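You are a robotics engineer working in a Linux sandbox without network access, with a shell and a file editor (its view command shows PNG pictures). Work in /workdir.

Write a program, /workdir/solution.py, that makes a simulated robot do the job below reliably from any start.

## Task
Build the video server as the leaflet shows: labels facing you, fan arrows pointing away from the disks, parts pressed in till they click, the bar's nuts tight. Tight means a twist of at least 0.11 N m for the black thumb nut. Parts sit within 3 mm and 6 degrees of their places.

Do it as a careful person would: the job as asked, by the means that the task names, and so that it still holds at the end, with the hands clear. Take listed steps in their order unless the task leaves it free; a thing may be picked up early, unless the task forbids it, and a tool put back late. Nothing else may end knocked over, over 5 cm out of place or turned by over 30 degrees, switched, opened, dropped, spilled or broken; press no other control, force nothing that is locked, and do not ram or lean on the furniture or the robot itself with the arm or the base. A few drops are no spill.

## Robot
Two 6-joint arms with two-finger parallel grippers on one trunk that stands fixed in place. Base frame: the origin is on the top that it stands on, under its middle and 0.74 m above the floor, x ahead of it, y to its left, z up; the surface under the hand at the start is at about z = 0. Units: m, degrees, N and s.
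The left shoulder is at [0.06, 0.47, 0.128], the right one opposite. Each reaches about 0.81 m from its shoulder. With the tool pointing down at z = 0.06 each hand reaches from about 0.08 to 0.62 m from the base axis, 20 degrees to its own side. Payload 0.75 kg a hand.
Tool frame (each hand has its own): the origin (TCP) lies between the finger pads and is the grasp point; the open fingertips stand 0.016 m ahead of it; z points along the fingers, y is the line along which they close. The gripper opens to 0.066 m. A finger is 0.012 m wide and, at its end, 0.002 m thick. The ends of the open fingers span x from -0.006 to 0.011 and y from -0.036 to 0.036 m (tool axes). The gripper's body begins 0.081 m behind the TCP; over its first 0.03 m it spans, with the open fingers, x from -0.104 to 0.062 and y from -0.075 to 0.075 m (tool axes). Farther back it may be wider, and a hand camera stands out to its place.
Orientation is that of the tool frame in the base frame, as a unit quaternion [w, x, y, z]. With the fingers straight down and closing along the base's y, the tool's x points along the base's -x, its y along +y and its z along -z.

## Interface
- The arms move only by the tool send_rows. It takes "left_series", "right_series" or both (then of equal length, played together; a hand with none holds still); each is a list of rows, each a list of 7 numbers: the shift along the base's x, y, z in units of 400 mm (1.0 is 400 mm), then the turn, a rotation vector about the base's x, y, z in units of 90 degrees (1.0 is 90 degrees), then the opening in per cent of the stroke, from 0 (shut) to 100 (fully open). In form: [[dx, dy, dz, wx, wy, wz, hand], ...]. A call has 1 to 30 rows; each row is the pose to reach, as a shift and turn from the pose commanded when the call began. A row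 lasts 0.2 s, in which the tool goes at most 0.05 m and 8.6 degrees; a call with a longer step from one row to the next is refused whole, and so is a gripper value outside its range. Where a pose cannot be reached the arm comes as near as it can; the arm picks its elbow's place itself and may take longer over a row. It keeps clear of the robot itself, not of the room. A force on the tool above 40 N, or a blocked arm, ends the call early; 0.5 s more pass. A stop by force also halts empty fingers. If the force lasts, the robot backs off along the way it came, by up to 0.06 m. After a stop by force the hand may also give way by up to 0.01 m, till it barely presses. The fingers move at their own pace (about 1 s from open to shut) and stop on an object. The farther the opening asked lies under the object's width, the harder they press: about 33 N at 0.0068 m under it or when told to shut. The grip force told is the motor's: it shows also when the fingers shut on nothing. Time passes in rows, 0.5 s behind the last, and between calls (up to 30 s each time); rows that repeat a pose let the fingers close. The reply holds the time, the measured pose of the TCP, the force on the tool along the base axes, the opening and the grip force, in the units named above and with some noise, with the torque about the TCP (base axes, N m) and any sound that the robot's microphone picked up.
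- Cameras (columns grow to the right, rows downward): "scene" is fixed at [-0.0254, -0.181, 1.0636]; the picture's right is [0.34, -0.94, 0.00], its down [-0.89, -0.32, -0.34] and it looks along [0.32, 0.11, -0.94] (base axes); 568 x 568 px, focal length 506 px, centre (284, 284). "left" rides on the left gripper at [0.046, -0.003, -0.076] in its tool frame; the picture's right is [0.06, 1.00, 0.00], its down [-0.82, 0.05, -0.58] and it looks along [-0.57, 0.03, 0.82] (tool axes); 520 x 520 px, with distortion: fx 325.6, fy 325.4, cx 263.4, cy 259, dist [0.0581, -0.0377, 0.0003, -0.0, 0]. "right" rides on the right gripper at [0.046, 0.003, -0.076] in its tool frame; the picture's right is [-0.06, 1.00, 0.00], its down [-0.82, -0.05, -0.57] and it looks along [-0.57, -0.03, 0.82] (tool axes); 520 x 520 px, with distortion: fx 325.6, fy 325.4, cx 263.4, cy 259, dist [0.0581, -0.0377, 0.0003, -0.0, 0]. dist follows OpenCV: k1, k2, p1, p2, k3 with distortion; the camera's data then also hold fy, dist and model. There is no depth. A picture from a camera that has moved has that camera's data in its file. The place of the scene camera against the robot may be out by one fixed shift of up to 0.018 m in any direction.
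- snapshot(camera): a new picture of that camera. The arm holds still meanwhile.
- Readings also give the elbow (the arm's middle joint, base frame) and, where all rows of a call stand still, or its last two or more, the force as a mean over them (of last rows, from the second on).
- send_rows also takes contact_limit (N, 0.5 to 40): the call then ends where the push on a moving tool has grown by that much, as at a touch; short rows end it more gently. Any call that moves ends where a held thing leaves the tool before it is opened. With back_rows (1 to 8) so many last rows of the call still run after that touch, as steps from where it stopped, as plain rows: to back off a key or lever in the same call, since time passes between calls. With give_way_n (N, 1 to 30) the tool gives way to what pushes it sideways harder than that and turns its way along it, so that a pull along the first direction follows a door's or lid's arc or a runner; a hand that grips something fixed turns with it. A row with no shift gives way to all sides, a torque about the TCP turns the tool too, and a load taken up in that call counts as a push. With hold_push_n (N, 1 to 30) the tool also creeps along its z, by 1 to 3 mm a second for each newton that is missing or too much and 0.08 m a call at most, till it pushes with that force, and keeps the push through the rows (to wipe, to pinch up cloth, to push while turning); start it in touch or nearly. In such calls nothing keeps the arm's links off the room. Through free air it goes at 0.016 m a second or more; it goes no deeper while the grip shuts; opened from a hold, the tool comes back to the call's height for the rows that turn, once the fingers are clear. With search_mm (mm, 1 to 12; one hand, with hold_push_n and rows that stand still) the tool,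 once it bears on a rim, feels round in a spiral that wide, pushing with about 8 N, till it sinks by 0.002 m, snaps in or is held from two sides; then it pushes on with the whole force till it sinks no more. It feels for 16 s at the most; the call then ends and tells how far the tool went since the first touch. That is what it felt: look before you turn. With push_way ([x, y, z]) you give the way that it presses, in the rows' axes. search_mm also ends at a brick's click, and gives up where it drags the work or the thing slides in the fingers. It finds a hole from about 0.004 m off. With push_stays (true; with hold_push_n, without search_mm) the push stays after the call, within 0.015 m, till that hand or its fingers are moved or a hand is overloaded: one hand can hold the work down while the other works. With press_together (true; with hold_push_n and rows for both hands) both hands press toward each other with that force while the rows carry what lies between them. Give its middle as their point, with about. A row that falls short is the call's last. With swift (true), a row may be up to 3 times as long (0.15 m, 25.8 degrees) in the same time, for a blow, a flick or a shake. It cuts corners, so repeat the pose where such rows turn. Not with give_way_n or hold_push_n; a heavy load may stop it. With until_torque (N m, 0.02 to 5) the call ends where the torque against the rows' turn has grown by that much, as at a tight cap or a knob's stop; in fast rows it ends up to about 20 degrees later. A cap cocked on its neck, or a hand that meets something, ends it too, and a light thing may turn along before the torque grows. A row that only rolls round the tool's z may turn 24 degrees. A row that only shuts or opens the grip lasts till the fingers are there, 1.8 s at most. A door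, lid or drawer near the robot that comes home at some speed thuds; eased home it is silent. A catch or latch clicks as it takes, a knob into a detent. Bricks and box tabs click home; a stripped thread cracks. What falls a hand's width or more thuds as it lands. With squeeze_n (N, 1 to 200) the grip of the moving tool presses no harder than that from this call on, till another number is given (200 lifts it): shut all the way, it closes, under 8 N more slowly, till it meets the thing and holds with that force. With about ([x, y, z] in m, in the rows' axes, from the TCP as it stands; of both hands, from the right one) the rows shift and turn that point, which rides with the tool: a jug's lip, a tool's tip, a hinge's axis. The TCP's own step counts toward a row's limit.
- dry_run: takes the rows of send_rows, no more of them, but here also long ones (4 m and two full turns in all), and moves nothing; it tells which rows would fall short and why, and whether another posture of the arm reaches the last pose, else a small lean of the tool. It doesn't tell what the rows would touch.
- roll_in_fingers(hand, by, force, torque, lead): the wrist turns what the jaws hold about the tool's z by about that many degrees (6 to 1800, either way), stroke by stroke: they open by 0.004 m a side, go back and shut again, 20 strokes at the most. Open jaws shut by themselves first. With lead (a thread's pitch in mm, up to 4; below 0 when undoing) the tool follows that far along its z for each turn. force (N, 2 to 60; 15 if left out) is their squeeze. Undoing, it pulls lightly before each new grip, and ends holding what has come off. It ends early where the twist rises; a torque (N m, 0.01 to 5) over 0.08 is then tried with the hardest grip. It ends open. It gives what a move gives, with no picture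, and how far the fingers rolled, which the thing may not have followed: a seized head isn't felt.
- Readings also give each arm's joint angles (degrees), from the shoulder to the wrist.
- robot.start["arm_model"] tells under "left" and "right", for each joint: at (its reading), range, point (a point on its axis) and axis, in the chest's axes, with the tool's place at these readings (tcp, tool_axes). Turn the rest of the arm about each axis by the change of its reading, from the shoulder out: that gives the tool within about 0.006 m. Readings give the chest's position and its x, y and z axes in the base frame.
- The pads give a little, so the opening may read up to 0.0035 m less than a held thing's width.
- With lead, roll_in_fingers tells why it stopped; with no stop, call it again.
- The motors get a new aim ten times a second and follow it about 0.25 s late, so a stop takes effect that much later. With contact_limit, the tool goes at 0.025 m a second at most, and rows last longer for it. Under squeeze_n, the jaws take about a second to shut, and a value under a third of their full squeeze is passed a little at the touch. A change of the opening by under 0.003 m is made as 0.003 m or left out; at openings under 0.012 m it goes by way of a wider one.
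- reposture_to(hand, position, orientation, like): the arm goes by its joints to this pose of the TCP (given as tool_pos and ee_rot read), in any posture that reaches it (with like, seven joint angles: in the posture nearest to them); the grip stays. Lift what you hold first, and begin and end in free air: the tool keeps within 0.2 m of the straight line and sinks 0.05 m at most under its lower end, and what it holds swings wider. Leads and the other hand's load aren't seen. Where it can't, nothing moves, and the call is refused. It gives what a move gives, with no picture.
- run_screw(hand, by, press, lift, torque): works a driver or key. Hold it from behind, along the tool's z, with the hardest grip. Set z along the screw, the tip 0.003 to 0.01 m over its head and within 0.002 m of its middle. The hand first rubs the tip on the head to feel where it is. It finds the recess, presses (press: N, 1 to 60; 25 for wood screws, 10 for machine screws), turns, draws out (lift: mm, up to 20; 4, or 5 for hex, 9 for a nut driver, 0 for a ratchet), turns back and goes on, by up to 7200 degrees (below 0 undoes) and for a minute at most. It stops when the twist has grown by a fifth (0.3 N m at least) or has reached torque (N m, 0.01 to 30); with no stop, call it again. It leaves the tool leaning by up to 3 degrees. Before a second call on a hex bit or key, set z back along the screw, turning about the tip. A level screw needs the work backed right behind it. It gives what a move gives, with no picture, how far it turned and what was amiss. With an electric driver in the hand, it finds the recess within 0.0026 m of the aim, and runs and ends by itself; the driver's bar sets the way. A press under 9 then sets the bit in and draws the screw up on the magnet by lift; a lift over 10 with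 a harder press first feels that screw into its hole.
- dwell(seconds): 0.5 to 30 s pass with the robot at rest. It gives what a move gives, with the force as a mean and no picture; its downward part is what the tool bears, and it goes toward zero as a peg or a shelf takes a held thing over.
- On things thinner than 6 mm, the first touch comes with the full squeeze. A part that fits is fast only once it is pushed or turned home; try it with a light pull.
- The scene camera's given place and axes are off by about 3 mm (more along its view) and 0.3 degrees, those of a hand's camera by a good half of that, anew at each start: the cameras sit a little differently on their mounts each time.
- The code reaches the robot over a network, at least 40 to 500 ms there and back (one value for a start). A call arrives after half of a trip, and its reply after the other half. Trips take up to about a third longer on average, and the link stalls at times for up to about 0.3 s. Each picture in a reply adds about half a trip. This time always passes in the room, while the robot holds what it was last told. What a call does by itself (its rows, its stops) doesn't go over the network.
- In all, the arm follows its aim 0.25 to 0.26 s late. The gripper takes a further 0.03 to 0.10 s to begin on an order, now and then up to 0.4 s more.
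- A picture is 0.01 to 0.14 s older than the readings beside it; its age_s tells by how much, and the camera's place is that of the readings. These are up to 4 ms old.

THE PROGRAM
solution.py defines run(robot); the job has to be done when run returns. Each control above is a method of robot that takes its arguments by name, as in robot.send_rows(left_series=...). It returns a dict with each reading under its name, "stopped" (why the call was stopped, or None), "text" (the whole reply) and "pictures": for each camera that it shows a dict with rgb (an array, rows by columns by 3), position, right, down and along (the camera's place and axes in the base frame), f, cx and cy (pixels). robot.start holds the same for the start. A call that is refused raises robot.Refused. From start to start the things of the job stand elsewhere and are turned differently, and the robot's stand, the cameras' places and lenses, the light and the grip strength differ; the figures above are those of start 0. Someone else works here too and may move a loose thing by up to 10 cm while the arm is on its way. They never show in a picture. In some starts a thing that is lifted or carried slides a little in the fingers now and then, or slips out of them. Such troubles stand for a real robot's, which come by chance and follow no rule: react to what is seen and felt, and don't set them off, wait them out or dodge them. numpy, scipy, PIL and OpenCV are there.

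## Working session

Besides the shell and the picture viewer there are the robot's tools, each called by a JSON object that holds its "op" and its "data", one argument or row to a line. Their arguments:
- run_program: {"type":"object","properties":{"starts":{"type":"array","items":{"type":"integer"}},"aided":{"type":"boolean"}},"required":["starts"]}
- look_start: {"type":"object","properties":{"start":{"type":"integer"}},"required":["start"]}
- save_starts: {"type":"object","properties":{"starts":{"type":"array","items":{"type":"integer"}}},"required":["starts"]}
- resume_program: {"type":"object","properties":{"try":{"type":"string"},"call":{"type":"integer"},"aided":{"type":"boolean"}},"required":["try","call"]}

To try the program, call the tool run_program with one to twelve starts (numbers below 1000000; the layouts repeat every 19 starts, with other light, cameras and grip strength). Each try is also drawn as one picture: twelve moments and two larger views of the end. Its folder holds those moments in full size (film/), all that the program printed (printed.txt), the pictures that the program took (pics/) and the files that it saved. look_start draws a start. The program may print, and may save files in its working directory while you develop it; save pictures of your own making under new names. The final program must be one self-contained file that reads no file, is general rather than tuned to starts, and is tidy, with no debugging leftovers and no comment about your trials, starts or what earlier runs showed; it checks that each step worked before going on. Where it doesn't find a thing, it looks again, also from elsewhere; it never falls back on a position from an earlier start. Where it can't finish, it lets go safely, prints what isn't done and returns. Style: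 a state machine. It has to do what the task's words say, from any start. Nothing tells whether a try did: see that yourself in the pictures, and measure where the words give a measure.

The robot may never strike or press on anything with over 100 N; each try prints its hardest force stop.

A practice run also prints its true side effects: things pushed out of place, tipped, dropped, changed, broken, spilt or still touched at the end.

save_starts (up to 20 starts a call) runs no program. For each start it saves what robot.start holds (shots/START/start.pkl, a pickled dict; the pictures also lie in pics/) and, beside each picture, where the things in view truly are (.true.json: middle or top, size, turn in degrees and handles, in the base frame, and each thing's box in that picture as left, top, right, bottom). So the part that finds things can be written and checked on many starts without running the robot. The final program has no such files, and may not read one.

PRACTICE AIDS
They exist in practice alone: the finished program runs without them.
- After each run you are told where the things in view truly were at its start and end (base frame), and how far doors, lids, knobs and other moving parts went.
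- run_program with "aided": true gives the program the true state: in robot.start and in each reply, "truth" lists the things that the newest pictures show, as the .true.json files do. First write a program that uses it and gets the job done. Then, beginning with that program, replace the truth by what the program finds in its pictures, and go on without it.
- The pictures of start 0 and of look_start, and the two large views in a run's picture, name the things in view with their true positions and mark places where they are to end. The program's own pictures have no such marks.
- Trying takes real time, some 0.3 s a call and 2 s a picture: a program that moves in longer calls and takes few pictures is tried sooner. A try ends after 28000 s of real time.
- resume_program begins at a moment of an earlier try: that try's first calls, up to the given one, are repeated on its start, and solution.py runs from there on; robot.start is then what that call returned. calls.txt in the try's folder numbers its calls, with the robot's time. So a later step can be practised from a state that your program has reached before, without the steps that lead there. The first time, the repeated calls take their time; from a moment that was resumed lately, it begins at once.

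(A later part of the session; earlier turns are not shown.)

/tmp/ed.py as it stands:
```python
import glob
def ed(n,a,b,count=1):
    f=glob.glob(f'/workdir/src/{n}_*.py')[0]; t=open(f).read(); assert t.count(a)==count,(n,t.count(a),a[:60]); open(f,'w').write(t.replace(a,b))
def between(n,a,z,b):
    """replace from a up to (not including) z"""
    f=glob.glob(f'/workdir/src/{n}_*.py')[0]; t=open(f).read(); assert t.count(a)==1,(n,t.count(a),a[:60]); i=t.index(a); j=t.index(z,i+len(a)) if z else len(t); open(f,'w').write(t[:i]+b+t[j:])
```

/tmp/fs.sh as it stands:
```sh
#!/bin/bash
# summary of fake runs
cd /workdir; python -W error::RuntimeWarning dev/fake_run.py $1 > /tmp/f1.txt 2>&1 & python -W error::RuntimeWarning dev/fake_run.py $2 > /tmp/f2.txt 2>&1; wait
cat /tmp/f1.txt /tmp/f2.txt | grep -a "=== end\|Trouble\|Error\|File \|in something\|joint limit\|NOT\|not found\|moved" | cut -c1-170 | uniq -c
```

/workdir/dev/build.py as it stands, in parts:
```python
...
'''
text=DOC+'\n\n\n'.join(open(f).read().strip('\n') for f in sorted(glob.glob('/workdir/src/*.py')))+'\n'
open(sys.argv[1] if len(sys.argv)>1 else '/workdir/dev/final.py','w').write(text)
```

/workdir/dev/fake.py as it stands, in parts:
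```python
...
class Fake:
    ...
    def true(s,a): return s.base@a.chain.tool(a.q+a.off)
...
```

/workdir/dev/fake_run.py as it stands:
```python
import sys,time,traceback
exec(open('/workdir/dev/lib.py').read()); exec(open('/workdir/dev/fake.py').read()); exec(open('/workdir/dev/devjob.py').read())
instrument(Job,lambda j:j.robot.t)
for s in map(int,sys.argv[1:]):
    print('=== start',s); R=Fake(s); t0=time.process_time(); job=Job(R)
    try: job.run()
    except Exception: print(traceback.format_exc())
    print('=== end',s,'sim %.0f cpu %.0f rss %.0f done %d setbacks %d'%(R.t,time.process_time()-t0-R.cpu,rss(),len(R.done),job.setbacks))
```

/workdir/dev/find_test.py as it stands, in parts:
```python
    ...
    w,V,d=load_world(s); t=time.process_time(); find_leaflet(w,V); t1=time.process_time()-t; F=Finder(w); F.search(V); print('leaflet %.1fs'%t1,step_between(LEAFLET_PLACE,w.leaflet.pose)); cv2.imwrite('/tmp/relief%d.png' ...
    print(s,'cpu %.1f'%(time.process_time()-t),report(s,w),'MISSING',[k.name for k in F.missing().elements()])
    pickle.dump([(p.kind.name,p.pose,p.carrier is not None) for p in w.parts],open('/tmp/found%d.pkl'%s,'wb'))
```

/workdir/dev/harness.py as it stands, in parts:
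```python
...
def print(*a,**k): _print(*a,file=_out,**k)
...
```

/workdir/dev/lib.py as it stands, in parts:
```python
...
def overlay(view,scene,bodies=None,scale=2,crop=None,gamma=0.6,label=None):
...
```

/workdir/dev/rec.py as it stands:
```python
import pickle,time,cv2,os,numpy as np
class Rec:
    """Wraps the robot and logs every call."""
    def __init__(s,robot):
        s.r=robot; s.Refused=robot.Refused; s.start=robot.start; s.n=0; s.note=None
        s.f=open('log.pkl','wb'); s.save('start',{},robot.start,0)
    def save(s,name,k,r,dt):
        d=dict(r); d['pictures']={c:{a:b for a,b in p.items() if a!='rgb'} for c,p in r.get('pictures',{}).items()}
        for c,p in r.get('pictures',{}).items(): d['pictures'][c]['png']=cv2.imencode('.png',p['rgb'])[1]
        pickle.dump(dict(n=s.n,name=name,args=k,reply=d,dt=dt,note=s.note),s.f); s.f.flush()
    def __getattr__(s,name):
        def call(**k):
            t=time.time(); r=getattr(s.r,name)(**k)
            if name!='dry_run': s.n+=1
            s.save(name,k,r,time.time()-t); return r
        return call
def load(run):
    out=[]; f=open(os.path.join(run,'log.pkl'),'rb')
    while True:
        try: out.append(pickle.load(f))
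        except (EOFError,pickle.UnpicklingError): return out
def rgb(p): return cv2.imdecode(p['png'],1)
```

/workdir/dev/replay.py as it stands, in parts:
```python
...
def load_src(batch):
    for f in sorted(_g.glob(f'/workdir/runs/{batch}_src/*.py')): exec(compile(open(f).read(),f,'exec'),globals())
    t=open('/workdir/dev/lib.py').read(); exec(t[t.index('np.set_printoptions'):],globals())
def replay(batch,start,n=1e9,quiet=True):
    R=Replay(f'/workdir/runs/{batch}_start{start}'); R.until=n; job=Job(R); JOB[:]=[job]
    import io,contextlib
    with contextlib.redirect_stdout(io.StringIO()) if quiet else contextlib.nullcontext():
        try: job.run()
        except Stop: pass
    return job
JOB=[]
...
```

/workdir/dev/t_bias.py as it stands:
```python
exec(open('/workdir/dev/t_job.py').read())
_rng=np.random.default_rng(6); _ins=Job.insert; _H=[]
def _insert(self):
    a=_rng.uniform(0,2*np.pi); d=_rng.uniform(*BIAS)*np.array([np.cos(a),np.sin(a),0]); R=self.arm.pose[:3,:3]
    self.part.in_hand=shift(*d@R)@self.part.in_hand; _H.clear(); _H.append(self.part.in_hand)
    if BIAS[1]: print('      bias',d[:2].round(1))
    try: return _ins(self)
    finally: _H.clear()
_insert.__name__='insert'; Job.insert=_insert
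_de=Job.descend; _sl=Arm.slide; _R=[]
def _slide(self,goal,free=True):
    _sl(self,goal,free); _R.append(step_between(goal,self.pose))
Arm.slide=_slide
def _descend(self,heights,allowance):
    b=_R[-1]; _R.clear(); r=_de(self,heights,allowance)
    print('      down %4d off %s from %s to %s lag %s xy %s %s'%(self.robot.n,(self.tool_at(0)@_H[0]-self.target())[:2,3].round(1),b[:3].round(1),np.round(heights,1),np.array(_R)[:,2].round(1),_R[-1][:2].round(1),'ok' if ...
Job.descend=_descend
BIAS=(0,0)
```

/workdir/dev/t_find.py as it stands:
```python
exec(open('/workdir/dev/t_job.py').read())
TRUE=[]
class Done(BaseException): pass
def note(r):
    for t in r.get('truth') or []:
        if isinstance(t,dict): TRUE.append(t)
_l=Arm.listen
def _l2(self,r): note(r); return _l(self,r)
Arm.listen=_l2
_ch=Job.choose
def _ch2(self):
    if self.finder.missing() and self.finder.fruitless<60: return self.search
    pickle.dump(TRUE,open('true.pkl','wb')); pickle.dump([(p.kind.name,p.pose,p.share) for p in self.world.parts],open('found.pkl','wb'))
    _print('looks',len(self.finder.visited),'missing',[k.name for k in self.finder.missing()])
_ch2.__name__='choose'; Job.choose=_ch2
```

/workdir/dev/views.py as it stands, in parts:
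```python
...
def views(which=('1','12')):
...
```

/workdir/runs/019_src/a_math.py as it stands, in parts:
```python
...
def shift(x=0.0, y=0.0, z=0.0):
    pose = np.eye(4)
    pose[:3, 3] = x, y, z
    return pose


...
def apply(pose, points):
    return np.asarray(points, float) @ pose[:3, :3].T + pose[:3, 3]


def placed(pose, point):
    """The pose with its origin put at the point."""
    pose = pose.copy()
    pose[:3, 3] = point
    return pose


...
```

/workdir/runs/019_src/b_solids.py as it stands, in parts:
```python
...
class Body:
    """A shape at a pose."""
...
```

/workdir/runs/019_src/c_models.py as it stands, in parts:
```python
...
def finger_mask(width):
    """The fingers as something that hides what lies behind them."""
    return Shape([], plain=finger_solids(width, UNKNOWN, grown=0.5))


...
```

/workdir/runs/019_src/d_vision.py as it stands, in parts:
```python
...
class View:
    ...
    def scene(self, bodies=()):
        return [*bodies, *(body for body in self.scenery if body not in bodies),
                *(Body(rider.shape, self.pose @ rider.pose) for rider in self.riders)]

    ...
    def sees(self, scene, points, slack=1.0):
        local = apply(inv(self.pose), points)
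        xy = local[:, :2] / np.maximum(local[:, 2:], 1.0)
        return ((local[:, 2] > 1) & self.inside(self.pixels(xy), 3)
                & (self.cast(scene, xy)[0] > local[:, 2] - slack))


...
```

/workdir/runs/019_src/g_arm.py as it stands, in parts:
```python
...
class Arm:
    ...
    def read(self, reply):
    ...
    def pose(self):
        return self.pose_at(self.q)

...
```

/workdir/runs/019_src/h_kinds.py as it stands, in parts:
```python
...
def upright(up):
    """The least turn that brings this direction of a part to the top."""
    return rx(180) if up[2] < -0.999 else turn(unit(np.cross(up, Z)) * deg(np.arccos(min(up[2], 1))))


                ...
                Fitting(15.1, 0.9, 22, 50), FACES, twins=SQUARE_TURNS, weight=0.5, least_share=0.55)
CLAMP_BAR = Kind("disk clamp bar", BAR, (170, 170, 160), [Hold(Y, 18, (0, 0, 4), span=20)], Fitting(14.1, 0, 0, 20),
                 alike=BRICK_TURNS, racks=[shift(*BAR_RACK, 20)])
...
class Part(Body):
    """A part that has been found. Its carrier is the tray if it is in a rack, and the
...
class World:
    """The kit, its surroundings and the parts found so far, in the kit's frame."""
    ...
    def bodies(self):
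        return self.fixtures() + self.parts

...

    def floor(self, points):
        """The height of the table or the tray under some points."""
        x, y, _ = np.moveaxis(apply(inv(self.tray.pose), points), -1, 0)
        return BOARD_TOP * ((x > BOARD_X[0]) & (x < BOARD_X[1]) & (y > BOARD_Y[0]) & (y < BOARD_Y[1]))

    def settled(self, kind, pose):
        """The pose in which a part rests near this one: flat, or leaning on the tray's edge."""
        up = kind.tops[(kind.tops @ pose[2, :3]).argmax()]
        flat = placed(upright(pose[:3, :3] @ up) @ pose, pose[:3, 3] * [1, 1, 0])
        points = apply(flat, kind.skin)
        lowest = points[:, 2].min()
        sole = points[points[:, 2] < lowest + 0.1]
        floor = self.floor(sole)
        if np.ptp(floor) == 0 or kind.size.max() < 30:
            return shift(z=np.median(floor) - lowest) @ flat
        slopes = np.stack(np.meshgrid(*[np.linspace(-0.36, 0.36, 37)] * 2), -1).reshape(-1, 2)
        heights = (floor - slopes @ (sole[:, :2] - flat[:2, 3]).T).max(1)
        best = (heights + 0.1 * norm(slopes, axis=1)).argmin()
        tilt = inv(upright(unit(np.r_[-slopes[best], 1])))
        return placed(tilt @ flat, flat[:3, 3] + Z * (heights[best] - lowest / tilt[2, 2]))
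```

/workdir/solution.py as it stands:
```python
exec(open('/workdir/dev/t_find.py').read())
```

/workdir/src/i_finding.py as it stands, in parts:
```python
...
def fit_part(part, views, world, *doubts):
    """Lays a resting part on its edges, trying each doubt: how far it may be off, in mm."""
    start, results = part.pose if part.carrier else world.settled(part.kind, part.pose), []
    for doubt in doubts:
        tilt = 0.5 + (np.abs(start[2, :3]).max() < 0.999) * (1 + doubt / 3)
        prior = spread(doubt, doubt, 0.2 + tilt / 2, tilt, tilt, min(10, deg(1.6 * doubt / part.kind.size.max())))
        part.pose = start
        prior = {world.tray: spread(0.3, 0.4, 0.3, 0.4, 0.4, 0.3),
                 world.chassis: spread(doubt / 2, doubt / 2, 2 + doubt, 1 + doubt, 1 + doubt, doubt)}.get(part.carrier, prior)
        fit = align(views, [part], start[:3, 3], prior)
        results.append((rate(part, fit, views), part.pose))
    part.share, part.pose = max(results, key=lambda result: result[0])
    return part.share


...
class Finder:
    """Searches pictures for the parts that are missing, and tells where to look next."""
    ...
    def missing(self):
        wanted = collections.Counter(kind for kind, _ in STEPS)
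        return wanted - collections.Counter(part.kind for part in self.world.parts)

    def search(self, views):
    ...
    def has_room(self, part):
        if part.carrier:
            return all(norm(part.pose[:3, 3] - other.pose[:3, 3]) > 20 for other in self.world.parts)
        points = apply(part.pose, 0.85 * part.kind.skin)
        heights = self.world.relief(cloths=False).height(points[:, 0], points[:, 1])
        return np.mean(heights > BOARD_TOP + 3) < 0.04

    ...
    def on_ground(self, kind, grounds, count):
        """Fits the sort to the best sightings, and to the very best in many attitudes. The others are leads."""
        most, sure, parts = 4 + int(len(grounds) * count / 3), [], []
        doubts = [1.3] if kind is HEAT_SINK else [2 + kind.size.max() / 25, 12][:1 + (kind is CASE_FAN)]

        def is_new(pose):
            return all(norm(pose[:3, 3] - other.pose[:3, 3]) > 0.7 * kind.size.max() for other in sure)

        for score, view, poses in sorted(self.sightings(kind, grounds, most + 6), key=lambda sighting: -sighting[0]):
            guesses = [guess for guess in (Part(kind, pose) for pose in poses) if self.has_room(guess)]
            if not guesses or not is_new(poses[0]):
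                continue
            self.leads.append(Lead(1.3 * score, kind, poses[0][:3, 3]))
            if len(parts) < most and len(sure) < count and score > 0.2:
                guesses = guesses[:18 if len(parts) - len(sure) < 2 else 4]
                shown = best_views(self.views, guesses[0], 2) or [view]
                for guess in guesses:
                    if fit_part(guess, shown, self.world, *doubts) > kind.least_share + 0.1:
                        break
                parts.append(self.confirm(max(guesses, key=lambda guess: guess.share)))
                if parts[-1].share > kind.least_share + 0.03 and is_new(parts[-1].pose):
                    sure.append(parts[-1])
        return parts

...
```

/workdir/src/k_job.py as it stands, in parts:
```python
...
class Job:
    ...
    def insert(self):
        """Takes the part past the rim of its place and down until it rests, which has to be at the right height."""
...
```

```bash
cd /workdir; grep -n "^BOARD_X\|^BOARD_Y\|BOARD_TOP =" src/c_models.py; cat > /tmp/pin3.py <<'E'
import sys
exec(open('/workdir/dev/replay.py').read()); load_src('019')
start=int(sys.argv[1]); P=np.array(eval(sys.argv[2]),float); N=int(sys.argv[3])
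def _ch2(self):
    if self.finder.missing(): return self.search
Job.choose=_ch2
_s=Finder.sightings
ims=[]
def s2(self,kind,grounds,most):
    r=_s(self,kind,grounds,most)
    if kind is PUSH_PIN:
        print('--',JOB[0].robot.n,[('%.2f'%score,poses[0][:3,3].round().tolist()) for score,view,poses in r if norm(poses[0][:3,3]-P)<30])
        for g in grounds:
            if g.view.sees(g.view.scene(),P[None],2)[0]:
                ims.append(cv2.resize(overlay(g.view,g.view.scene(),[],crop=(P,45),label='%d d%.0f'%(JOB[0].robot.n,norm(g.view.pose[:3,3]-P))),(200,200)))
    return r
Finder.sightings=s2
_f=fit_part
def fit_part(part,views,world,*d):
    r=_f(part,views,world,*d)
    if part.kind is PUSH_PIN and norm(part.pose[:3,3]-P)<20 and r>.4: print('   fit',part.pose[:3,3].round(1),part.pose[:3,2].round(2),'%.2f'%r,len(views))
    return r
replay('019',start,N,quiet=False)
cv2.imwrite('/tmp/p%d.png'%start,np.hstack((ims[-6:]+[ims[0]*0]*6)[:6]))
E
python /tmp/pin3.py 51 "(-17,-375,15)" 43|tail -22; python /tmp/pin3.py 54 "(161,-69,15)" 46|tail -22; python -c "
import cv2,numpy as np; cv2.imwrite('/workdir/v/a.png',np.vstack([cv2.imread('/tmp/p%d.png'%s) for s in (51,54)]))"
```

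```text
14:BOARD_X, BOARD_Y, BOARD_TOP, FLOOR, PCB = (-130, 170), (-380, 380), 8.0, 15.8, 17.7
-- 38 [('0.56', [-15.0, -380.0, 7.0]), ('0.58', [-15.0, -383.0, 7.0])]
-- 38 [('0.58', [174.0, -79.0, 7.0]), ('0.50', [172.0, -74.0, 7.0])]Traceback (most recent call last):
  File "/tmp/pin3.py", line 23, in <module>
    replay('019',start,N,quiet=False)
    ~~~~~~^^^^^^^^^^^^^^^^^^^^^^^^^^^
  File "<string>", line 23, in replay
  File "/workdir/runs/019_src/k_job.py", line 34, in run
    state = state()
  File "/workdir/runs/019_src/k_job.py", line 163, in survey
    self.finder.search(self.survey_views)
    ~~~~~~~~~~~~~~~~~~^^^^^^^^^^^^^^^^^^^
  File "/workdir/runs/019_src/i_finding.py", line 238, in search
    self.keep(self.on_ground(kind, grounds, count))
              ~~~~~~~~~~~~~~^^^^^^^^^^^^^^^^^^^^^^
  File "/workdir/runs/019_src/i_finding.py", line 295, in on_ground
    for score, view, poses in sorted(self.sightings(kind, grounds, most + 6), key=lambda sighting: -sighting[0]):
                                     ~~~~~~~~~~~~~~^^^^^^^^^^^^^^^^^^^^^^^^^
  File "/tmp/pin3.py", line 15, in s2
    ims.append(cv2.resize(overlay(g.view,g.view.scene(),[],crop=(P,45),label='%d d%.0f'%(JOB[0].robot.n,norm(g.view.pose[:3,3]-P))),(200,200)))
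                          ~~~~~~~^^^^^^^^^^^^^^^^^^^^^^^^^^^^^^^^^^^^^^^^^^^^^^^^^^^^^^^^^^^^^^^^^^^^^^^^^^^^^^^^^^^^^^^^^^^^^^^^^^
  File "<string>", line 8, in overlay
  File "/workdir/runs/019_src/d_vision.py", line 130, in __init__
    points, tangents = np.vstack(points), np.vstack(tangents)
                       ~~~~~~~~~^^^^^^^^
    return _nx.concatenate(arrs, 0, dtype=dtype, casting=casting)
           ~~~~~~~~~~~~~~~^^^^^^^^^^^^^^^^^^^^^^^^^^^^^^^^^^^^^^^
ValueError: need at least one array to concatenate
Traceback (most recent call last):
  File "/tmp/pin3.py", line 23, in <module>
    replay('019',start,N,quiet=False)
    ~~~~~~^^^^^^^^^^^^^^^^^^^^^^^^^^^
  File "<string>", line 23, in replay
  File "/workdir/runs/019_src/k_job.py", line 34, in run
    state = state()
  File "/workdir/runs/019_src/k_job.py", line 163, in survey
    self.finder.search(self.survey_views)
    ~~~~~~~~~~~~~~~~~~^^^^^^^^^^^^^^^^^^^
  File "/workdir/runs/019_src/i_finding.py", line 238, in search
    self.keep(self.on_ground(kind, grounds, count))
              ~~~~~~~~~~~~~~^^^^^^^^^^^^^^^^^^^^^^
  File "/workdir/runs/019_src/i_finding.py", line 295, in on_ground
    for score, view, poses in sorted(self.sightings(kind, grounds, most + 6), key=lambda sighting: -sighting[0]):
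                                     ~~~~~~~~~~~~~~^^^^^^^^^^^^^^^^^^^^^^^^^
  File "/tmp/pin3.py", line 15, in s2
    ims.append(cv2.resize(overlay(g.view,g.view.scene(),[],crop=(P,45),label='%d d%.0f'%(JOB[0].robot.n,norm(g.view.pose[:3,3]-P))),(200,200)))
                          ~~~~~~~^^^^^^^^^^^^^^^^^^^^^^^^^^^^^^^^^^^^^^^^^^^^^^^^^^^^^^^^^^^^^^^^^^^^^^^^^^^^^^^^^^^^^^^^^^^^^^^^^^
  File "<string>", line 8, in overlay
  File "/workdir/runs/019_src/d_vision.py", line 130, in __init__
    points, tangents = np.vstack(points), np.vstack(tangents)
                       ~~~~~~~~~^^^^^^^^
ValueError: need at least one array to concatenate
[ WARN:0@0.007] global loadsave.cpp:275 findDecoder imread_('/tmp/p51.png'): can't open/read file: check file path/integrity
[ WARN:0@0.007] global loadsave.cpp:275 findDecoder imread_('/tmp/p54.png'): can't open/read file: check file path/integrity
Traceback (most recent call last):
  File "<string>", line 2, in <module>
    import cv2,numpy as np; cv2.imwrite('/workdir/v/a.png',np.vstack([cv2.imread('/tmp/p%d.png'%s) for s in (51,54)]))
                            ~~~~~~~~~~~^^^^^^^^^^^^^^^^^^^^^^^^^^^^^^^^^^^^^^^^^^^^^^^^^^^^^^^^^^^^^^^^^^^^^^^^^^^^^^^
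cv2.error: OpenCV(4.12.0) :-1: error: (-5:Bad argument) in function 'imwrite'
> Overload resolution failed:
>  - img data type = object is not supported
>  - Expected Ptr<cv::UMat> for argument 'img'
```

View /workdir/v/a.png

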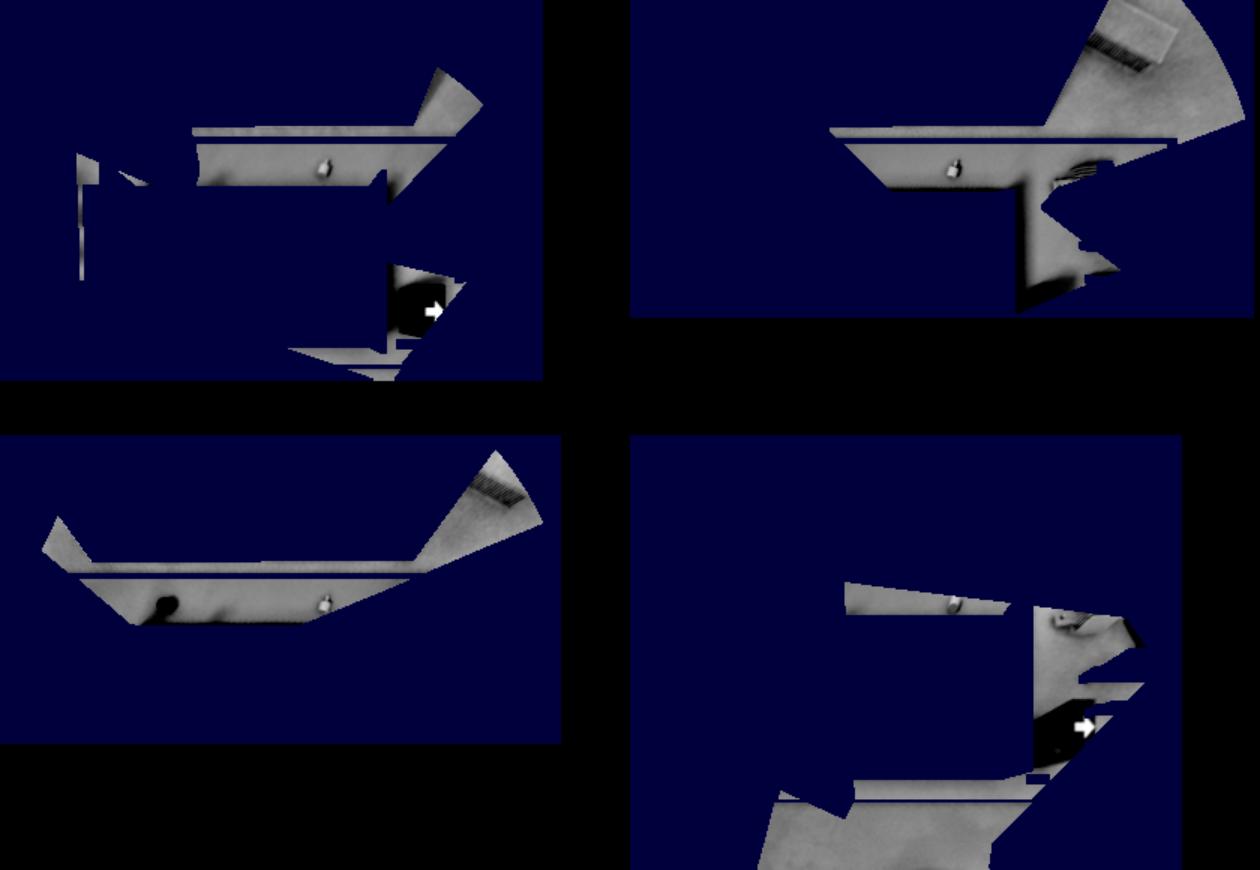

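```bash
cd /workdir; python - <<'E'
exec(open('/tmp/ed.py').read())
between('h','    def floor(self','        slopes = np.stack','''    def beyond_tray(self, points):
        x, y, _ = np.moveaxis(apply(inv(self.tray.pose), points), -1, 0)
        return np.max([BOARD_X[0] - x, x - BOARD_X[1], BOARD_Y[0] - y, y - BOARD_Y[1]], 0)

    def floor(self, points):
        """The height of the table or the tray under some points."""
        return BOARD_TOP * (self.beyond_tray(points) < 0)

    def settled(self, kind, pose, view):
        """The pose in which a part rests near this one: flat, or leaning on the tray's edge. A small
        part is put on the tray or beside it, so that it keeps its place in the view."""
        up = kind.tops[(kind.tops @ pose[2, :3]).argmax()]
        flat = placed(upright(pose[:3, :3] @ up) @ pose, pose[:3, 3] * [1, 1, 0])
        points = apply(flat, kind.skin)
        lowest = points[:, 2].min()
        if kind.size.max() < 30:
            eye, way = view.pose[:3, 3], pose[:3, 3] - view.pose[:3, 3]
            places = eye + np.outer(np.array([BOARD_TOP, 0]) - lowest - eye[2], way / way[2])
            misfits = np.maximum(self.beyond_tray(places) * [1, -1] + [0, 6.5], 0)
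            return placed(flat, places[(misfits + 0.1 * norm(places - pose[:3, 3], axis=1)).argmin()])
        sole = points[points[:, 2] < lowest + 0.1]
        floor = self.floor(sole)
        if np.ptp(floor) == 0:
            return shift(z=floor[0] - lowest) @ flat
''')
ed('i','''    start, results = part.pose if part.carrier else world.settled(part.kind, part.pose), []
''','''    start, results = part.pose if part.carrier else world.settled(part.kind, part.pose, views[0]), []
''')
ed('i','''            guesses = [guess for guess in (Part(kind, pose) for pose in poses) if self.has_room(guess)]
            if not guesses or not is_new(poses[0]):
                continue
            self.leads.append(Lead(1.3 * score, kind, poses[0][:3, 3]))
''','''            guesses = list(filter(self.has_room, (Part(kind, self.world.settled(kind, pose, view)) for pose in poses)))
            if not guesses or not is_new(guesses[0].pose):
                continue
            self.leads.append(Lead(1.3 * score, kind, guesses[0].pose[:3, 3]))
''')
E
grep -n "settled" src/*.py dev/*.py | cut -c1-150
cat > /tmp/refind.py <<'E'
"""Replays surveys with their own source and searches them with the present finder."""
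import sys,os,pickle
exec(open('/workdir/dev/replay.py').read())
for name in sys.argv[1:]:
    batch,start=name.split('s'); cache=f'/tmp/sv_{name}.pkl'
    load_src(batch)
    def stop(self,views): raise Stop
    Finder.search=stop
    job=replay(batch,start); V=job.survey_views; old=job.world
    for f in sorted(_g.glob('/workdir/src/*.py')): exec(compile(open(f).read(),f,'exec'),globals())
    w=World(); w.unsurveyed=[]; w.leaflet.pose=old.leaflet.pose; w.stand.pose=old.stand.pose
    for v in V: v.__class__=View; v.scenery=w.bodies(); v.riders=[Body(finger_mask(66),r.pose) for r in v.riders]
    F=Finder(w); t=time.process_time(); F.search(V)
    tp=f'/workdir/runs/{batch}_start{start}/true.pkl'; bad=[]
    L=int(start)%19; TP=[p for p in _g.glob('/workdir/runs/*_start*/true.pkl') if int(p.split('start')[1].split('/')[0])%19==L]
    C=[]
    if TP:
        T=pickle.load(open(TP[0],'rb')); o=[np.array(t['centre'])*1e3 for t in T if t['name']=='disk clamp bar'][0]-[10,205,20]; o[2]=0
        C=[(t['name'].replace('black ','').replace(' drive',''),np.array(t['centre'])*1e3-o) for t in T]
        for p in w.parts:
            b=min((c for n,c in C if n==p.kind.name),key=lambda x:norm(x-p.pose[:3,3]))
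            if norm(b-p.pose[:3,3])>2.5: bad.append('%s %s true %s %.2f'%(p.kind.name,p.pose[:3,3].round(),b.round(),p.share))
    miss=[]
    for k in F.missing():
        leads=sorted((l for l in F.leads if l.kind is k and all(norm((l.point-p.pose[:3,3])[:2])>20 for p in w.parts)),key=lambda l:-l.promise)
        miss.append((k.name,F.missing()[k],[('*' if any(n==k.name and norm((c-l.point)[:2])<20 for n,c in C) else '')+'%.2f'%l.promise for l in leads[:7]]))
    print(name,'L',L,'cpu %.1f'%(time.process_time()-t),bad,miss,flush=True)
E
(python /tmp/refind.py 018s32 018s34 018s31 018s33 019s49 019s50 > /tmp/r1.txt 2>&1 & python /tmp/refind.py 019s51 019s52 019s53 019s54 019s55 019s56 > /tmp/r2.txt 2>&1; wait); cat /tmp/r1.txt /tmp/r2.txt
```

```text
src/h_kinds.py:167:    def settled(self, kind, pose, view):
src/i_finding.py:176:    start, results = part.pose if part.carrier else world.settled(part.kind, part.pose, views[0]), []
src/i_finding.py:296:            guesses = list(filter(self.has_room, (Part(kind, self.world.settled(kind, pose, view)) for pose in poses)))
dev/fake.py:25:        w.parts.append(Part(k,w.settled(k,placed(A,c))))
dev/fake.py:35:                    if w.relief().height(c[0:1],c[1:2],5)[0]<=18: w.parts.append(Part(k,w.settled(k,placed(rz(rng.uniform(0,360))@uprig
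dev/fake.py:96:                P=s.world.settled(p.kind,p.pose); s.log('   FAKE: %s put down, moves %.1f mm %.1f deg'%(p.kind.name,*gap_between(P,p.po
dev/final.py:1493:    def settled(self, kind, pose):
dev/final.py:1685:    start, results = part.pose if part.carrier else world.settled(part.kind, part.pose), []
dev/plan_test.py:21:        w.parts.append(Part(k,w.settled(k,placed(A,c))))
018s32 L 13 cpu 12.3 [] [('push pin', 1, ['0.77', '0.66', '0.57', '0.56', '*0.55', '0.54', '0.52'])]
018s34 L 15 cpu 14.0 [] []
018s31 L 12 cpu 12.6 [] [('thumb nut', 1, ['0.84', '*0.83', '*0.81', '*0.81', '0.81', '0.71', '0.62'])]
018s33 L 14 cpu 12.1 [] []
019s49 L 11 cpu 11.1 [] [('push pin', 1, ['0.85', '0.84', '0.81', '*0.74', '0.65', '*0.59', '0.58'])]
019s50 L 12 cpu 13.9 [] [('thumb nut', 1, ['*0.86', '*0.79', '*0.79', '0.79', '0.77', '0.74', '0.69'])]
019s51 L 13 cpu 13.6 [] [('push pin', 1, ['*1.00', '*0.66', '*0.56', '0.56', '0.56', '0.48', '0.48'])]
019s52 L 14 cpu 18.0 [] []
019s53 L 15 cpu 11.4 [] []
019s54 L 16 cpu 25.4 [] []
019s55 L 17 cpu 16.6 [] []
019s56 L 18 cpu 10.5 [] []
```

```bash
cd /workdir; python - <<'E'
import re
t=open('dev/fake.py').read()
t=t.replace("w.settled(k,","rest(w,k,").replace("s.world.settled(p.kind,","rest(s.world,p.kind,")
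t="def rest(w,k,P):\n    import types; return w.settled(k,P,types.SimpleNamespace(pose=shift(z=5000)@P))\n"+t
open('dev/fake.py','w').write(t)
E
/tmp/fs.sh "0" "3" 2>&1 | tail -3; sed -n '66,112p;226,246p' runs/018_start33/out.txt | sed 's/cpu  0\../ /; s/  */ /g' | cut -c1-150
```

```text
      1 === end 0 sim 927 cpu 21 rss 364 done 16 setbacks 0
      1 === end 3 sim 934 cpu 22 rss 361 done 16 setbacks 0
 171 257.9 r press height -0.7 miss [ 0. -0. -0. -0. -0. 0.] clicked True F [1.3, 8.8, 1.2]
 174 261.5 r release 
The push pin is in.
 176 263.1 r check 
 176 263.1 r plan memory module right w4 ->seat [-16. -90. 33.] cost 0.2 tilt 2/0 q [[34, -5, 136, 3, 50, -56], [60, 19, 100, 1, 60, -29]]
 178 267.5 r approach memory module [ -13. -305.6 23.3] up [-0.03 0. 1. ] share 0.66 ev [11. -8.]
 185 276.2 r grasp width 2.5 miss [-0.2 -0.2 -0.7 0. 0. 0.2]
 ! stopped in row 5 (right hand): the held thing left the tool; the commanded pose is now the | None | []
 186 278.4 r carry share 0.66 in hand [-0.2 0. -0.7 0. 0. 0. ] ev [11. -8.]
Trouble in carry: the arm was stopped: stopped in row 5 (right hand): the held thing left the tool; the commanded pose is now the measured one
 189 281.8 r recover 
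 191 283.8 r search missing {'memory module': 1} at [ -10.64 -284.57]
 193 286.1 r search missing {} at [ -12.93 -305.38]
 195 289.9 r examine memory module [ -13.3 -305.4 23.2] up [-0.01 -0. 1. ] share 0.58 ev [ 0. -7.]
 197 293.7 r examine memory module [ -13.2 -305.4 22.7] up [-0.02 -0.01 1. ] share 0.57 ev [ 0. -13.]
 197 293.7 r plan memory module right w4 ->seat [-16. -90. 33.] cost 0.2 tilt 1/0 q [[35, -5, 136, 1, 50, -54], [60, 19, 100, 1, 60, -29]]
 199 298.1 r approach memory module [ -12.9 -305.5 22.7] up [-0.02 -0.01 1. ] share 0.70 ev [ 0. -13.]
 203 303.6 r grasp width 2.4 miss [ 0. -0.1 -0.2 0.1 0. 0.1]
 205 308.2 r carry share 0.70 in hand [-0.8 -0. -0.1 0.1 -0.4 0.1] ev [ 0. -13.]
 down 213 off [0. 0.] from [-0.3 0.5 0.6] to [15.6 13.4 11.1] lag [-0. -0.4 0.5] xy [0.1 0.1] ok
 down 214 off [0. 0.] from [0.1 0.1 0.5] to [4.3] lag [1.8] xy [0.2 0.3] ok
 214 317.4 r insert height 6.1 miss [ 0.2 0.3 -0. -0. -0. 0.2] clicked False F [1.1, 0.3, 8.7]
 ! None | snap | []
 216 321.5 r press height -0.9 miss [-0.4 0.3 -0. -0.1 0.1 0.4] clicked True F [1.1, 2.3, 29.8]
 219 325.2 r release 
The memory module is in.
 221 326.7 r check 
 223 331.1 r examine memory module [ -55.4 -305.6 23.2] up [-0.01 0. 1. ] share 0.75 ev [ 0. -10.]
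 223 331.1 r plan memory module right w4 ->seat [ 12. -90. 33.] cost 0.2 tilt 1/0 q [[40, -12, 143, 2, 49, -49], [57, 21, 96, 1, 62, -32]]
 225 334.8 r approach memory module [ -55.1 -305.6 23.2] up [-0.01 0. 1. ] share 0.69 ev [ 0. -10.]
 230 341.1 r grasp width 2.5 miss [0. 0. 0. 0.2 0.3 0.3]
 232 345.7 r carry share 0.69 in hand [ 0.2 0. 0.4 0.3 -1.1 0.1] ev [ 0. -10.]
 down 237 off [0. 0.] from [-0. -0.2 -0.7] to [15.6 13.4 11.1] lag [0.2 1.5 2.5] xy [0.4 0.3] NO
 down 249 off [-0. 1.1] from [-0. -0.4 0.2] to [15.6 13.4 11.1] lag [1.9] xy [ 0.5 -1. ] NO
 down 258 off [ 0. -1.1] from [0.3 0.1 0.5] to [15.6 13.4 11.1] lag [-0.2 1.1 2.7] xy [0.5 0.2] NO
 down 270 off [-1.1 -0. ] from [ 0.5 -0.3 -0.7] to [15.6 13.4 11.1] lag [-0.5 0.2 1.5] xy [ 0.6 -0.5] ok
 down 271 off [-1.1 -0. ] from [ 0.6 -0.5 1.5] to [4.3] lag [4.] xy [ 1.2 -0.7] ok
 271 384.0 r insert height 8.3 miss [ 1.2 -0.7 0. 0.1 -0.1 0.1] clicked False F [-0.7, -0.7, 12.8]
Trouble in insert: the memory module sticks
 274 386.5 r recover 
 274 386.5 r plan memory module right w3 ->seat [ 12. -90. 33.] cost 6.1 tilt 1/1 q [[57, 20, 92, 1, 68, -32], [57, 22, 94, 2, 64, -32]]
 276 389.6 r carry share 0.77 in hand [-0.1 0. 0.6 -0.2 0. -0. ] ev [ 0. -10.]
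 down 283 off [0. 0.] from [-0.1 -0.1 0.3] to [15.6 13.4 11.1] lag [-1.4 -0.1 1.3] xy [ 0.1 -0.7] ok
 down 284 off [0. 0.] from [ 0.1 -0.7 1.3] to [4.3] lag [3.4] xy [ 0.3 -0.9] ok
 284 397.8 r insert height 7.7 miss [ 0.3 -0.9 0. 0.2 -0. -0.1] clicked False F [1.4, 0.5, 10.7]
 ! None | snap | []
 286 401.9 r press height 0.3 miss [ 0.1 -0.2 0. 0.4 -0.1 -0.1] clicked True F [1.6, 2.1, 26.6]
The blue disk is in.
 602 804.7 l check 
 602 804.7 l plan disk clamp bar left w18 ->seat [ 0. 84. 97.] cost 0.3 tilt 1/0 q [[50, 13, 113, 1, 53, 51], [60, 23, 81, 2, 76, 61]]
 604 809.5 l approach disk clamp bar [ 10. 205.5 19.5] up [ 0.01 -0. 1. ] share 0.94 ev [0.]
 608 814.5 l grasp width 16.9 miss [-0.2 0.3 -0.6 -0. 0.2 0.1]
 ! stopped in row 7 (left hand): the held thing left the tool; the commanded pose is now the | None | []
 609 817.0 l carry share 0.94 in hand [-0.2 0. -0.6 0. -0.2 0. ] ev [0.]
Trouble in carry: the arm was stopped: stopped in row 7 (left hand): the held thing left the tool; the commanded pose is now the measured one
 612 820.5 l recover 
 614 822.2 l search missing {} at [ 9.67 204.59]
 614 822.2 l plan disk clamp bar left w18 ->seat [ 0. 84. 97.] cost 1.8 tilt 0/0 q [[50, 14, 112, 1, 54, 51], [60, 23, 81, 2, 76, 61]]
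 616 824.7 l approach disk clamp bar [ 10.8 200.7 20. ] up [0.01 0. 1. ] share 0.96 ev [0.]
 624 833.7 l grasp width 16.9 miss [-0.8 -0. -1. 0.2 -0. -0.1]
 626 837.5 l carry share 0.71 in hand [-0.9 0.1 -1.8 -0.2 0.2 -0.2] ev [0.]
 down 639 off [-0. 0.] from [-0.1 0.2 0.8] to [12.6 10.4 8.1] lag [-0.4 -0.2 0.1] xy [-0.3 0.6] ok
 down 640 off [-0. 0.] from [-0.3 0.6 0.1] to [-1.5] lag [1.3] xy [-0.1 -0.1] ok
 640 851.6 l insert height -0.2 miss [-0.1 -0.1 -0. -0.1 0. 0.1] clicked False F [2.9, -4.2, 12.8]
 643 855.5 l release 
The disk clamp bar is in.
 645 856.8 l check 
 645 856.8 l plan thumb nut left w20 ->seat [-84. 84. 105.] cost 6.9 tilt 0/0 q [[47, 54, 42, 2, 84, -163], [70, 16, 90, 2, 74, -19]]
```

```bash
cd /workdir; python - <<'E'
import sys; sys.path.insert(0,'dev'); import rec, numpy as np
np.set_printoptions(precision=1,suppress=True,linewidth=200)
L=rec.load('runs/018_start33')
for n,side in ((186,'right'),(609,'left')):
    for k in (n-1,n,n+1):
        e=L[k]; r=e['reply']; print(k,e['name'],r['time_s'],np.array(r[side+'_tool_pos'])*1e3,r[side+'_width'],r[side+'_finger_force'],r.get('heard'))
    print(np.array(L[n]['args'][side+'_series'])[:9,:3]*400)
    print(L[n]['reply']['text'][:300])
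E
sed -n '/^MEMORY =/,/^POWER/p;/^DISK/,/^NUT/p' src/c_models.py | cut -c1-170 | head -60
```

```text
185 send_rows 276.2 [ 271.2 -320.1   37.1] 0.0025 31.6 None
186 send_rows 278.4 [ 273.1 -298.8   83.6] 0.0 23.6 None
187 reposture_to 279.3 [ 273.1 -298.8   83.6] 0.0 23.6 None
[[  4.3   2.7  14. ]
 [  4.2   2.3  28.2]
 [  4.    2.2  35.3]
 [  5.2  14.3  40.7]
 [  6.5  39.4  61.5]
 [  3.   69.8  88.2]
 [ -5.8  98.5 115.6]
 [-19.4 124.7 143.4]
 [-33.5 143.4 165.8]]
time_s: 278.4
left_tool_pos: [0.277, 0.4345, 0.2833]
left_ee_rot: [0.008, 0.087, 0.996, -0.001]
left_ft_force: [0.2, 0.4, -0.2]
left_moment: [0.0, 0.0, 0.02]
left_width: 0.0659
left_finger_force: 0.0
left_joint angles: [9.3, -25.9, 0.0, 104.5, 0.0, 100.5, -0.8]
left_elbow: [-0.016, 0.482, 0.4241]
ri
608 send_rows 814.5 [296.3 184.   31.7] 0.0169 32.3 None
609 send_rows 817.0 [296.  183.8 117.9] 0.0 24.9 None
610 reposture_to 818.0 [295.7 183.5 117.9] 0.0 24.8 None
[[  3.1  -4.3  17.3]
 [  3.   -3.9  27.4]
 [  3.   -3.7  32.5]
 [  3.6  -4.1  46. ]
 [  4.   -3.7  73.1]
 [  2.6  -1.9 100. ]
 [  1.4  -0.4 113.3]
 [  1.4 -16.1 105.9]
 [  1.6 -44.9 108.7]]
time_s: 817.0
left_tool_pos: [0.296, 0.1838, 0.1179]
left_ee_rot: [-0.007, -0.016, 1.0, -0.015]
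left_ft_force: [0.9, -1.4, -0.4]
left_moment: [0.04, -0.1, -0.02]
left_width: 0.0
left_finger_force: 24.9
left_joint angles: [49.6, 5.2, 0.0, 105.0, 1.8, 69.0, 50.7]
left_elbow: [0.1159, 0.4039, 0.4212]
r
DISK_COLOURS = {"red": (150, 38, 36), "yellow": (185, 140, 22), "green": (40, 125, 58), "blue": (32, 68, 135)}
UNKNOWN = (np.nan,) * 3

BOARD_X, BOARD_Y, BOARD_TOP, FLOOR, PCB = (-130, 170), (-380, 380), 8.0, 15.8, 17.7
MAINBOARD, BACKPLANE = ((-96, 95), (-146, -34)), ((-72, 72), (30, 138))
PCB_Y, CPU_X, PIN_SPAN, FIN_PITCH = -90.0, -64.2, 36.0, 4.33
MEMORY_XS, CARD_X, POWER_X = (-16.0, 12.0), 42.0, 78.0
FAN_XS, FAN_Y = (-42.0, 42.0), -6.0
DISK_XS, DISK_Y = (-54.0, -18.0, 18.0, 54.0), 84.0
STUD_X, POST_TOP, STUD_TOP = 84.1, 93.6, 107.7
PIN_STANDS, STAND_TOP = ((135.3, -290.3), (135.3, -340.3)), 17.7
MEMORY_RACKS, CARD_RACK, BAR_RACK = ((-55, -305), (-13, -305)), (32, -310), (10, 205)
DISK_RACKS = ((-50, 305), (-5, 305), (40, 305), (85, 305))


def channels(x, y, length, width, depth, zs, wall, colour):
    """Two facing U's that take the ends of a flat part; the length is over their backs."""
    solids = []
    for end in (-1, 1):
        back = y + end * length / 2
        solids.append(box(around(x, width), sorted((back, back - end * wall)), zs, colour))
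        solids += [box(around(x + side * (width - wall) / 2, wall),
                       sorted((back - end * wall, back - end * depth)), zs, colour) for side in (-1, 1)]
    return solids


def chassis_shape():
    solids = [box((-100.5, 100.5), (148.4, 155.2), (BOARD_TOP, 78.1), BLACK),
              box((-100, 100), (-151, -148), (BOARD_TOP, 68.3), (105, 110, 105)),
              box(*MAINBOARD, (FLOOR, PCB), GREEN), box(*BACKPLANE, (FLOOR, PCB), GREEN),
              box(around(CPU_X, 27.8), around(PCB_Y, 27.8), (PCB, 20.9), (150, 135, 112))]
    solids += walls(around(CPU_X, 44.8), around(PCB_Y, 44.8), (PCB, 25.3), 1.5, WHITE)
    plain = [box((-100, 100), (-150, 150), (BOARD_TOP, FLOOR), STEEL)]
    for side in (-1, 1):
        socket, stud = (CPU_X, PCB_Y + side * PIN_SPAN), (side * STUD_X, DISK_Y)
        solids += [rod(socket, 9.5, (PCB, 25.6), WHITE), rod(socket, 4.1, (25.6, 25.65), SOOT),
                   rod(stud, 4.9, (POST_TOP, STUD_TOP), (160, 145, 110)),
                   rod(stud, 10.4, (POST_TOP - 0.1, POST_TOP), METAL),
                   box(around(side * 98.4, 2), (-148, 150), (BOARD_TOP, 27.9), STEEL)]
        plain.append(rod(stud, 8.9, (FLOOR, POST_TOP - 0.1), (90, 110, 95)))
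    for x, length in (*((x, 68) for x in MEMORY_XS), (CARD_X, 92)):
        solids.append(box(around(x, 8.1), around(PCB_Y, length), (PCB, 24), BLACK))
        solids += channels(x, PCB_Y, length + 5.8, 7.3, 6, (PCB, 34.8), 2, WHITE)
    solids += walls(around(POWER_X, 32.5), around(PCB_Y, 97.5), (PCB, 27.8), 3, BLACK)
    for x in FAN_XS:
        solids += walls(around(x, 65.9), around(FAN_Y, 30.8), (FLOOR, 30.9), 2.6, BLACK)
    for x in DISK_XS:
        solids += [box(around(x, 10.5), (DISK_Y - 39, DISK_Y - 6), (PCB, 23), BLACK),
                   box(around(x, 9.5), (DISK_Y + 0.4, DISK_Y + 40), (PCB, 22.6), BLACK)]
        solids += channels(x, DISK_Y, 106, 20.7, 12.8, (PCB, 56), 2.6, BLACK)
    return Shape(solids, 3.0, plain)


def tray_shape():
    """The board that the kit lies on, with its racks."""
    solids = [box(BOARD_X, BOARD_Y, (0, BOARD_TOP), BOARD)]
    for x, y, length in ((-100.2, -205, 27.4), (-100.2, 205, 22.3), (-80.2, -305.2, 37.6), (-80.2, 305.1, 32.4)):
        solids.append(box(around(x, 10.6), around(y, length), (BOARD_TOP, 8.1), (175, 172, 160)))
    for stand in PIN_STANDS:
        solids += [rod(stand, 12.4, (BOARD_TOP, STAND_TOP), HOLDER),
```

```bash
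cd /workdir; echo "exec(open('/workdir/dev/t_bias.py').read())" > solution.py; cp -r src runs/020_src
```

```text
(no output)
```

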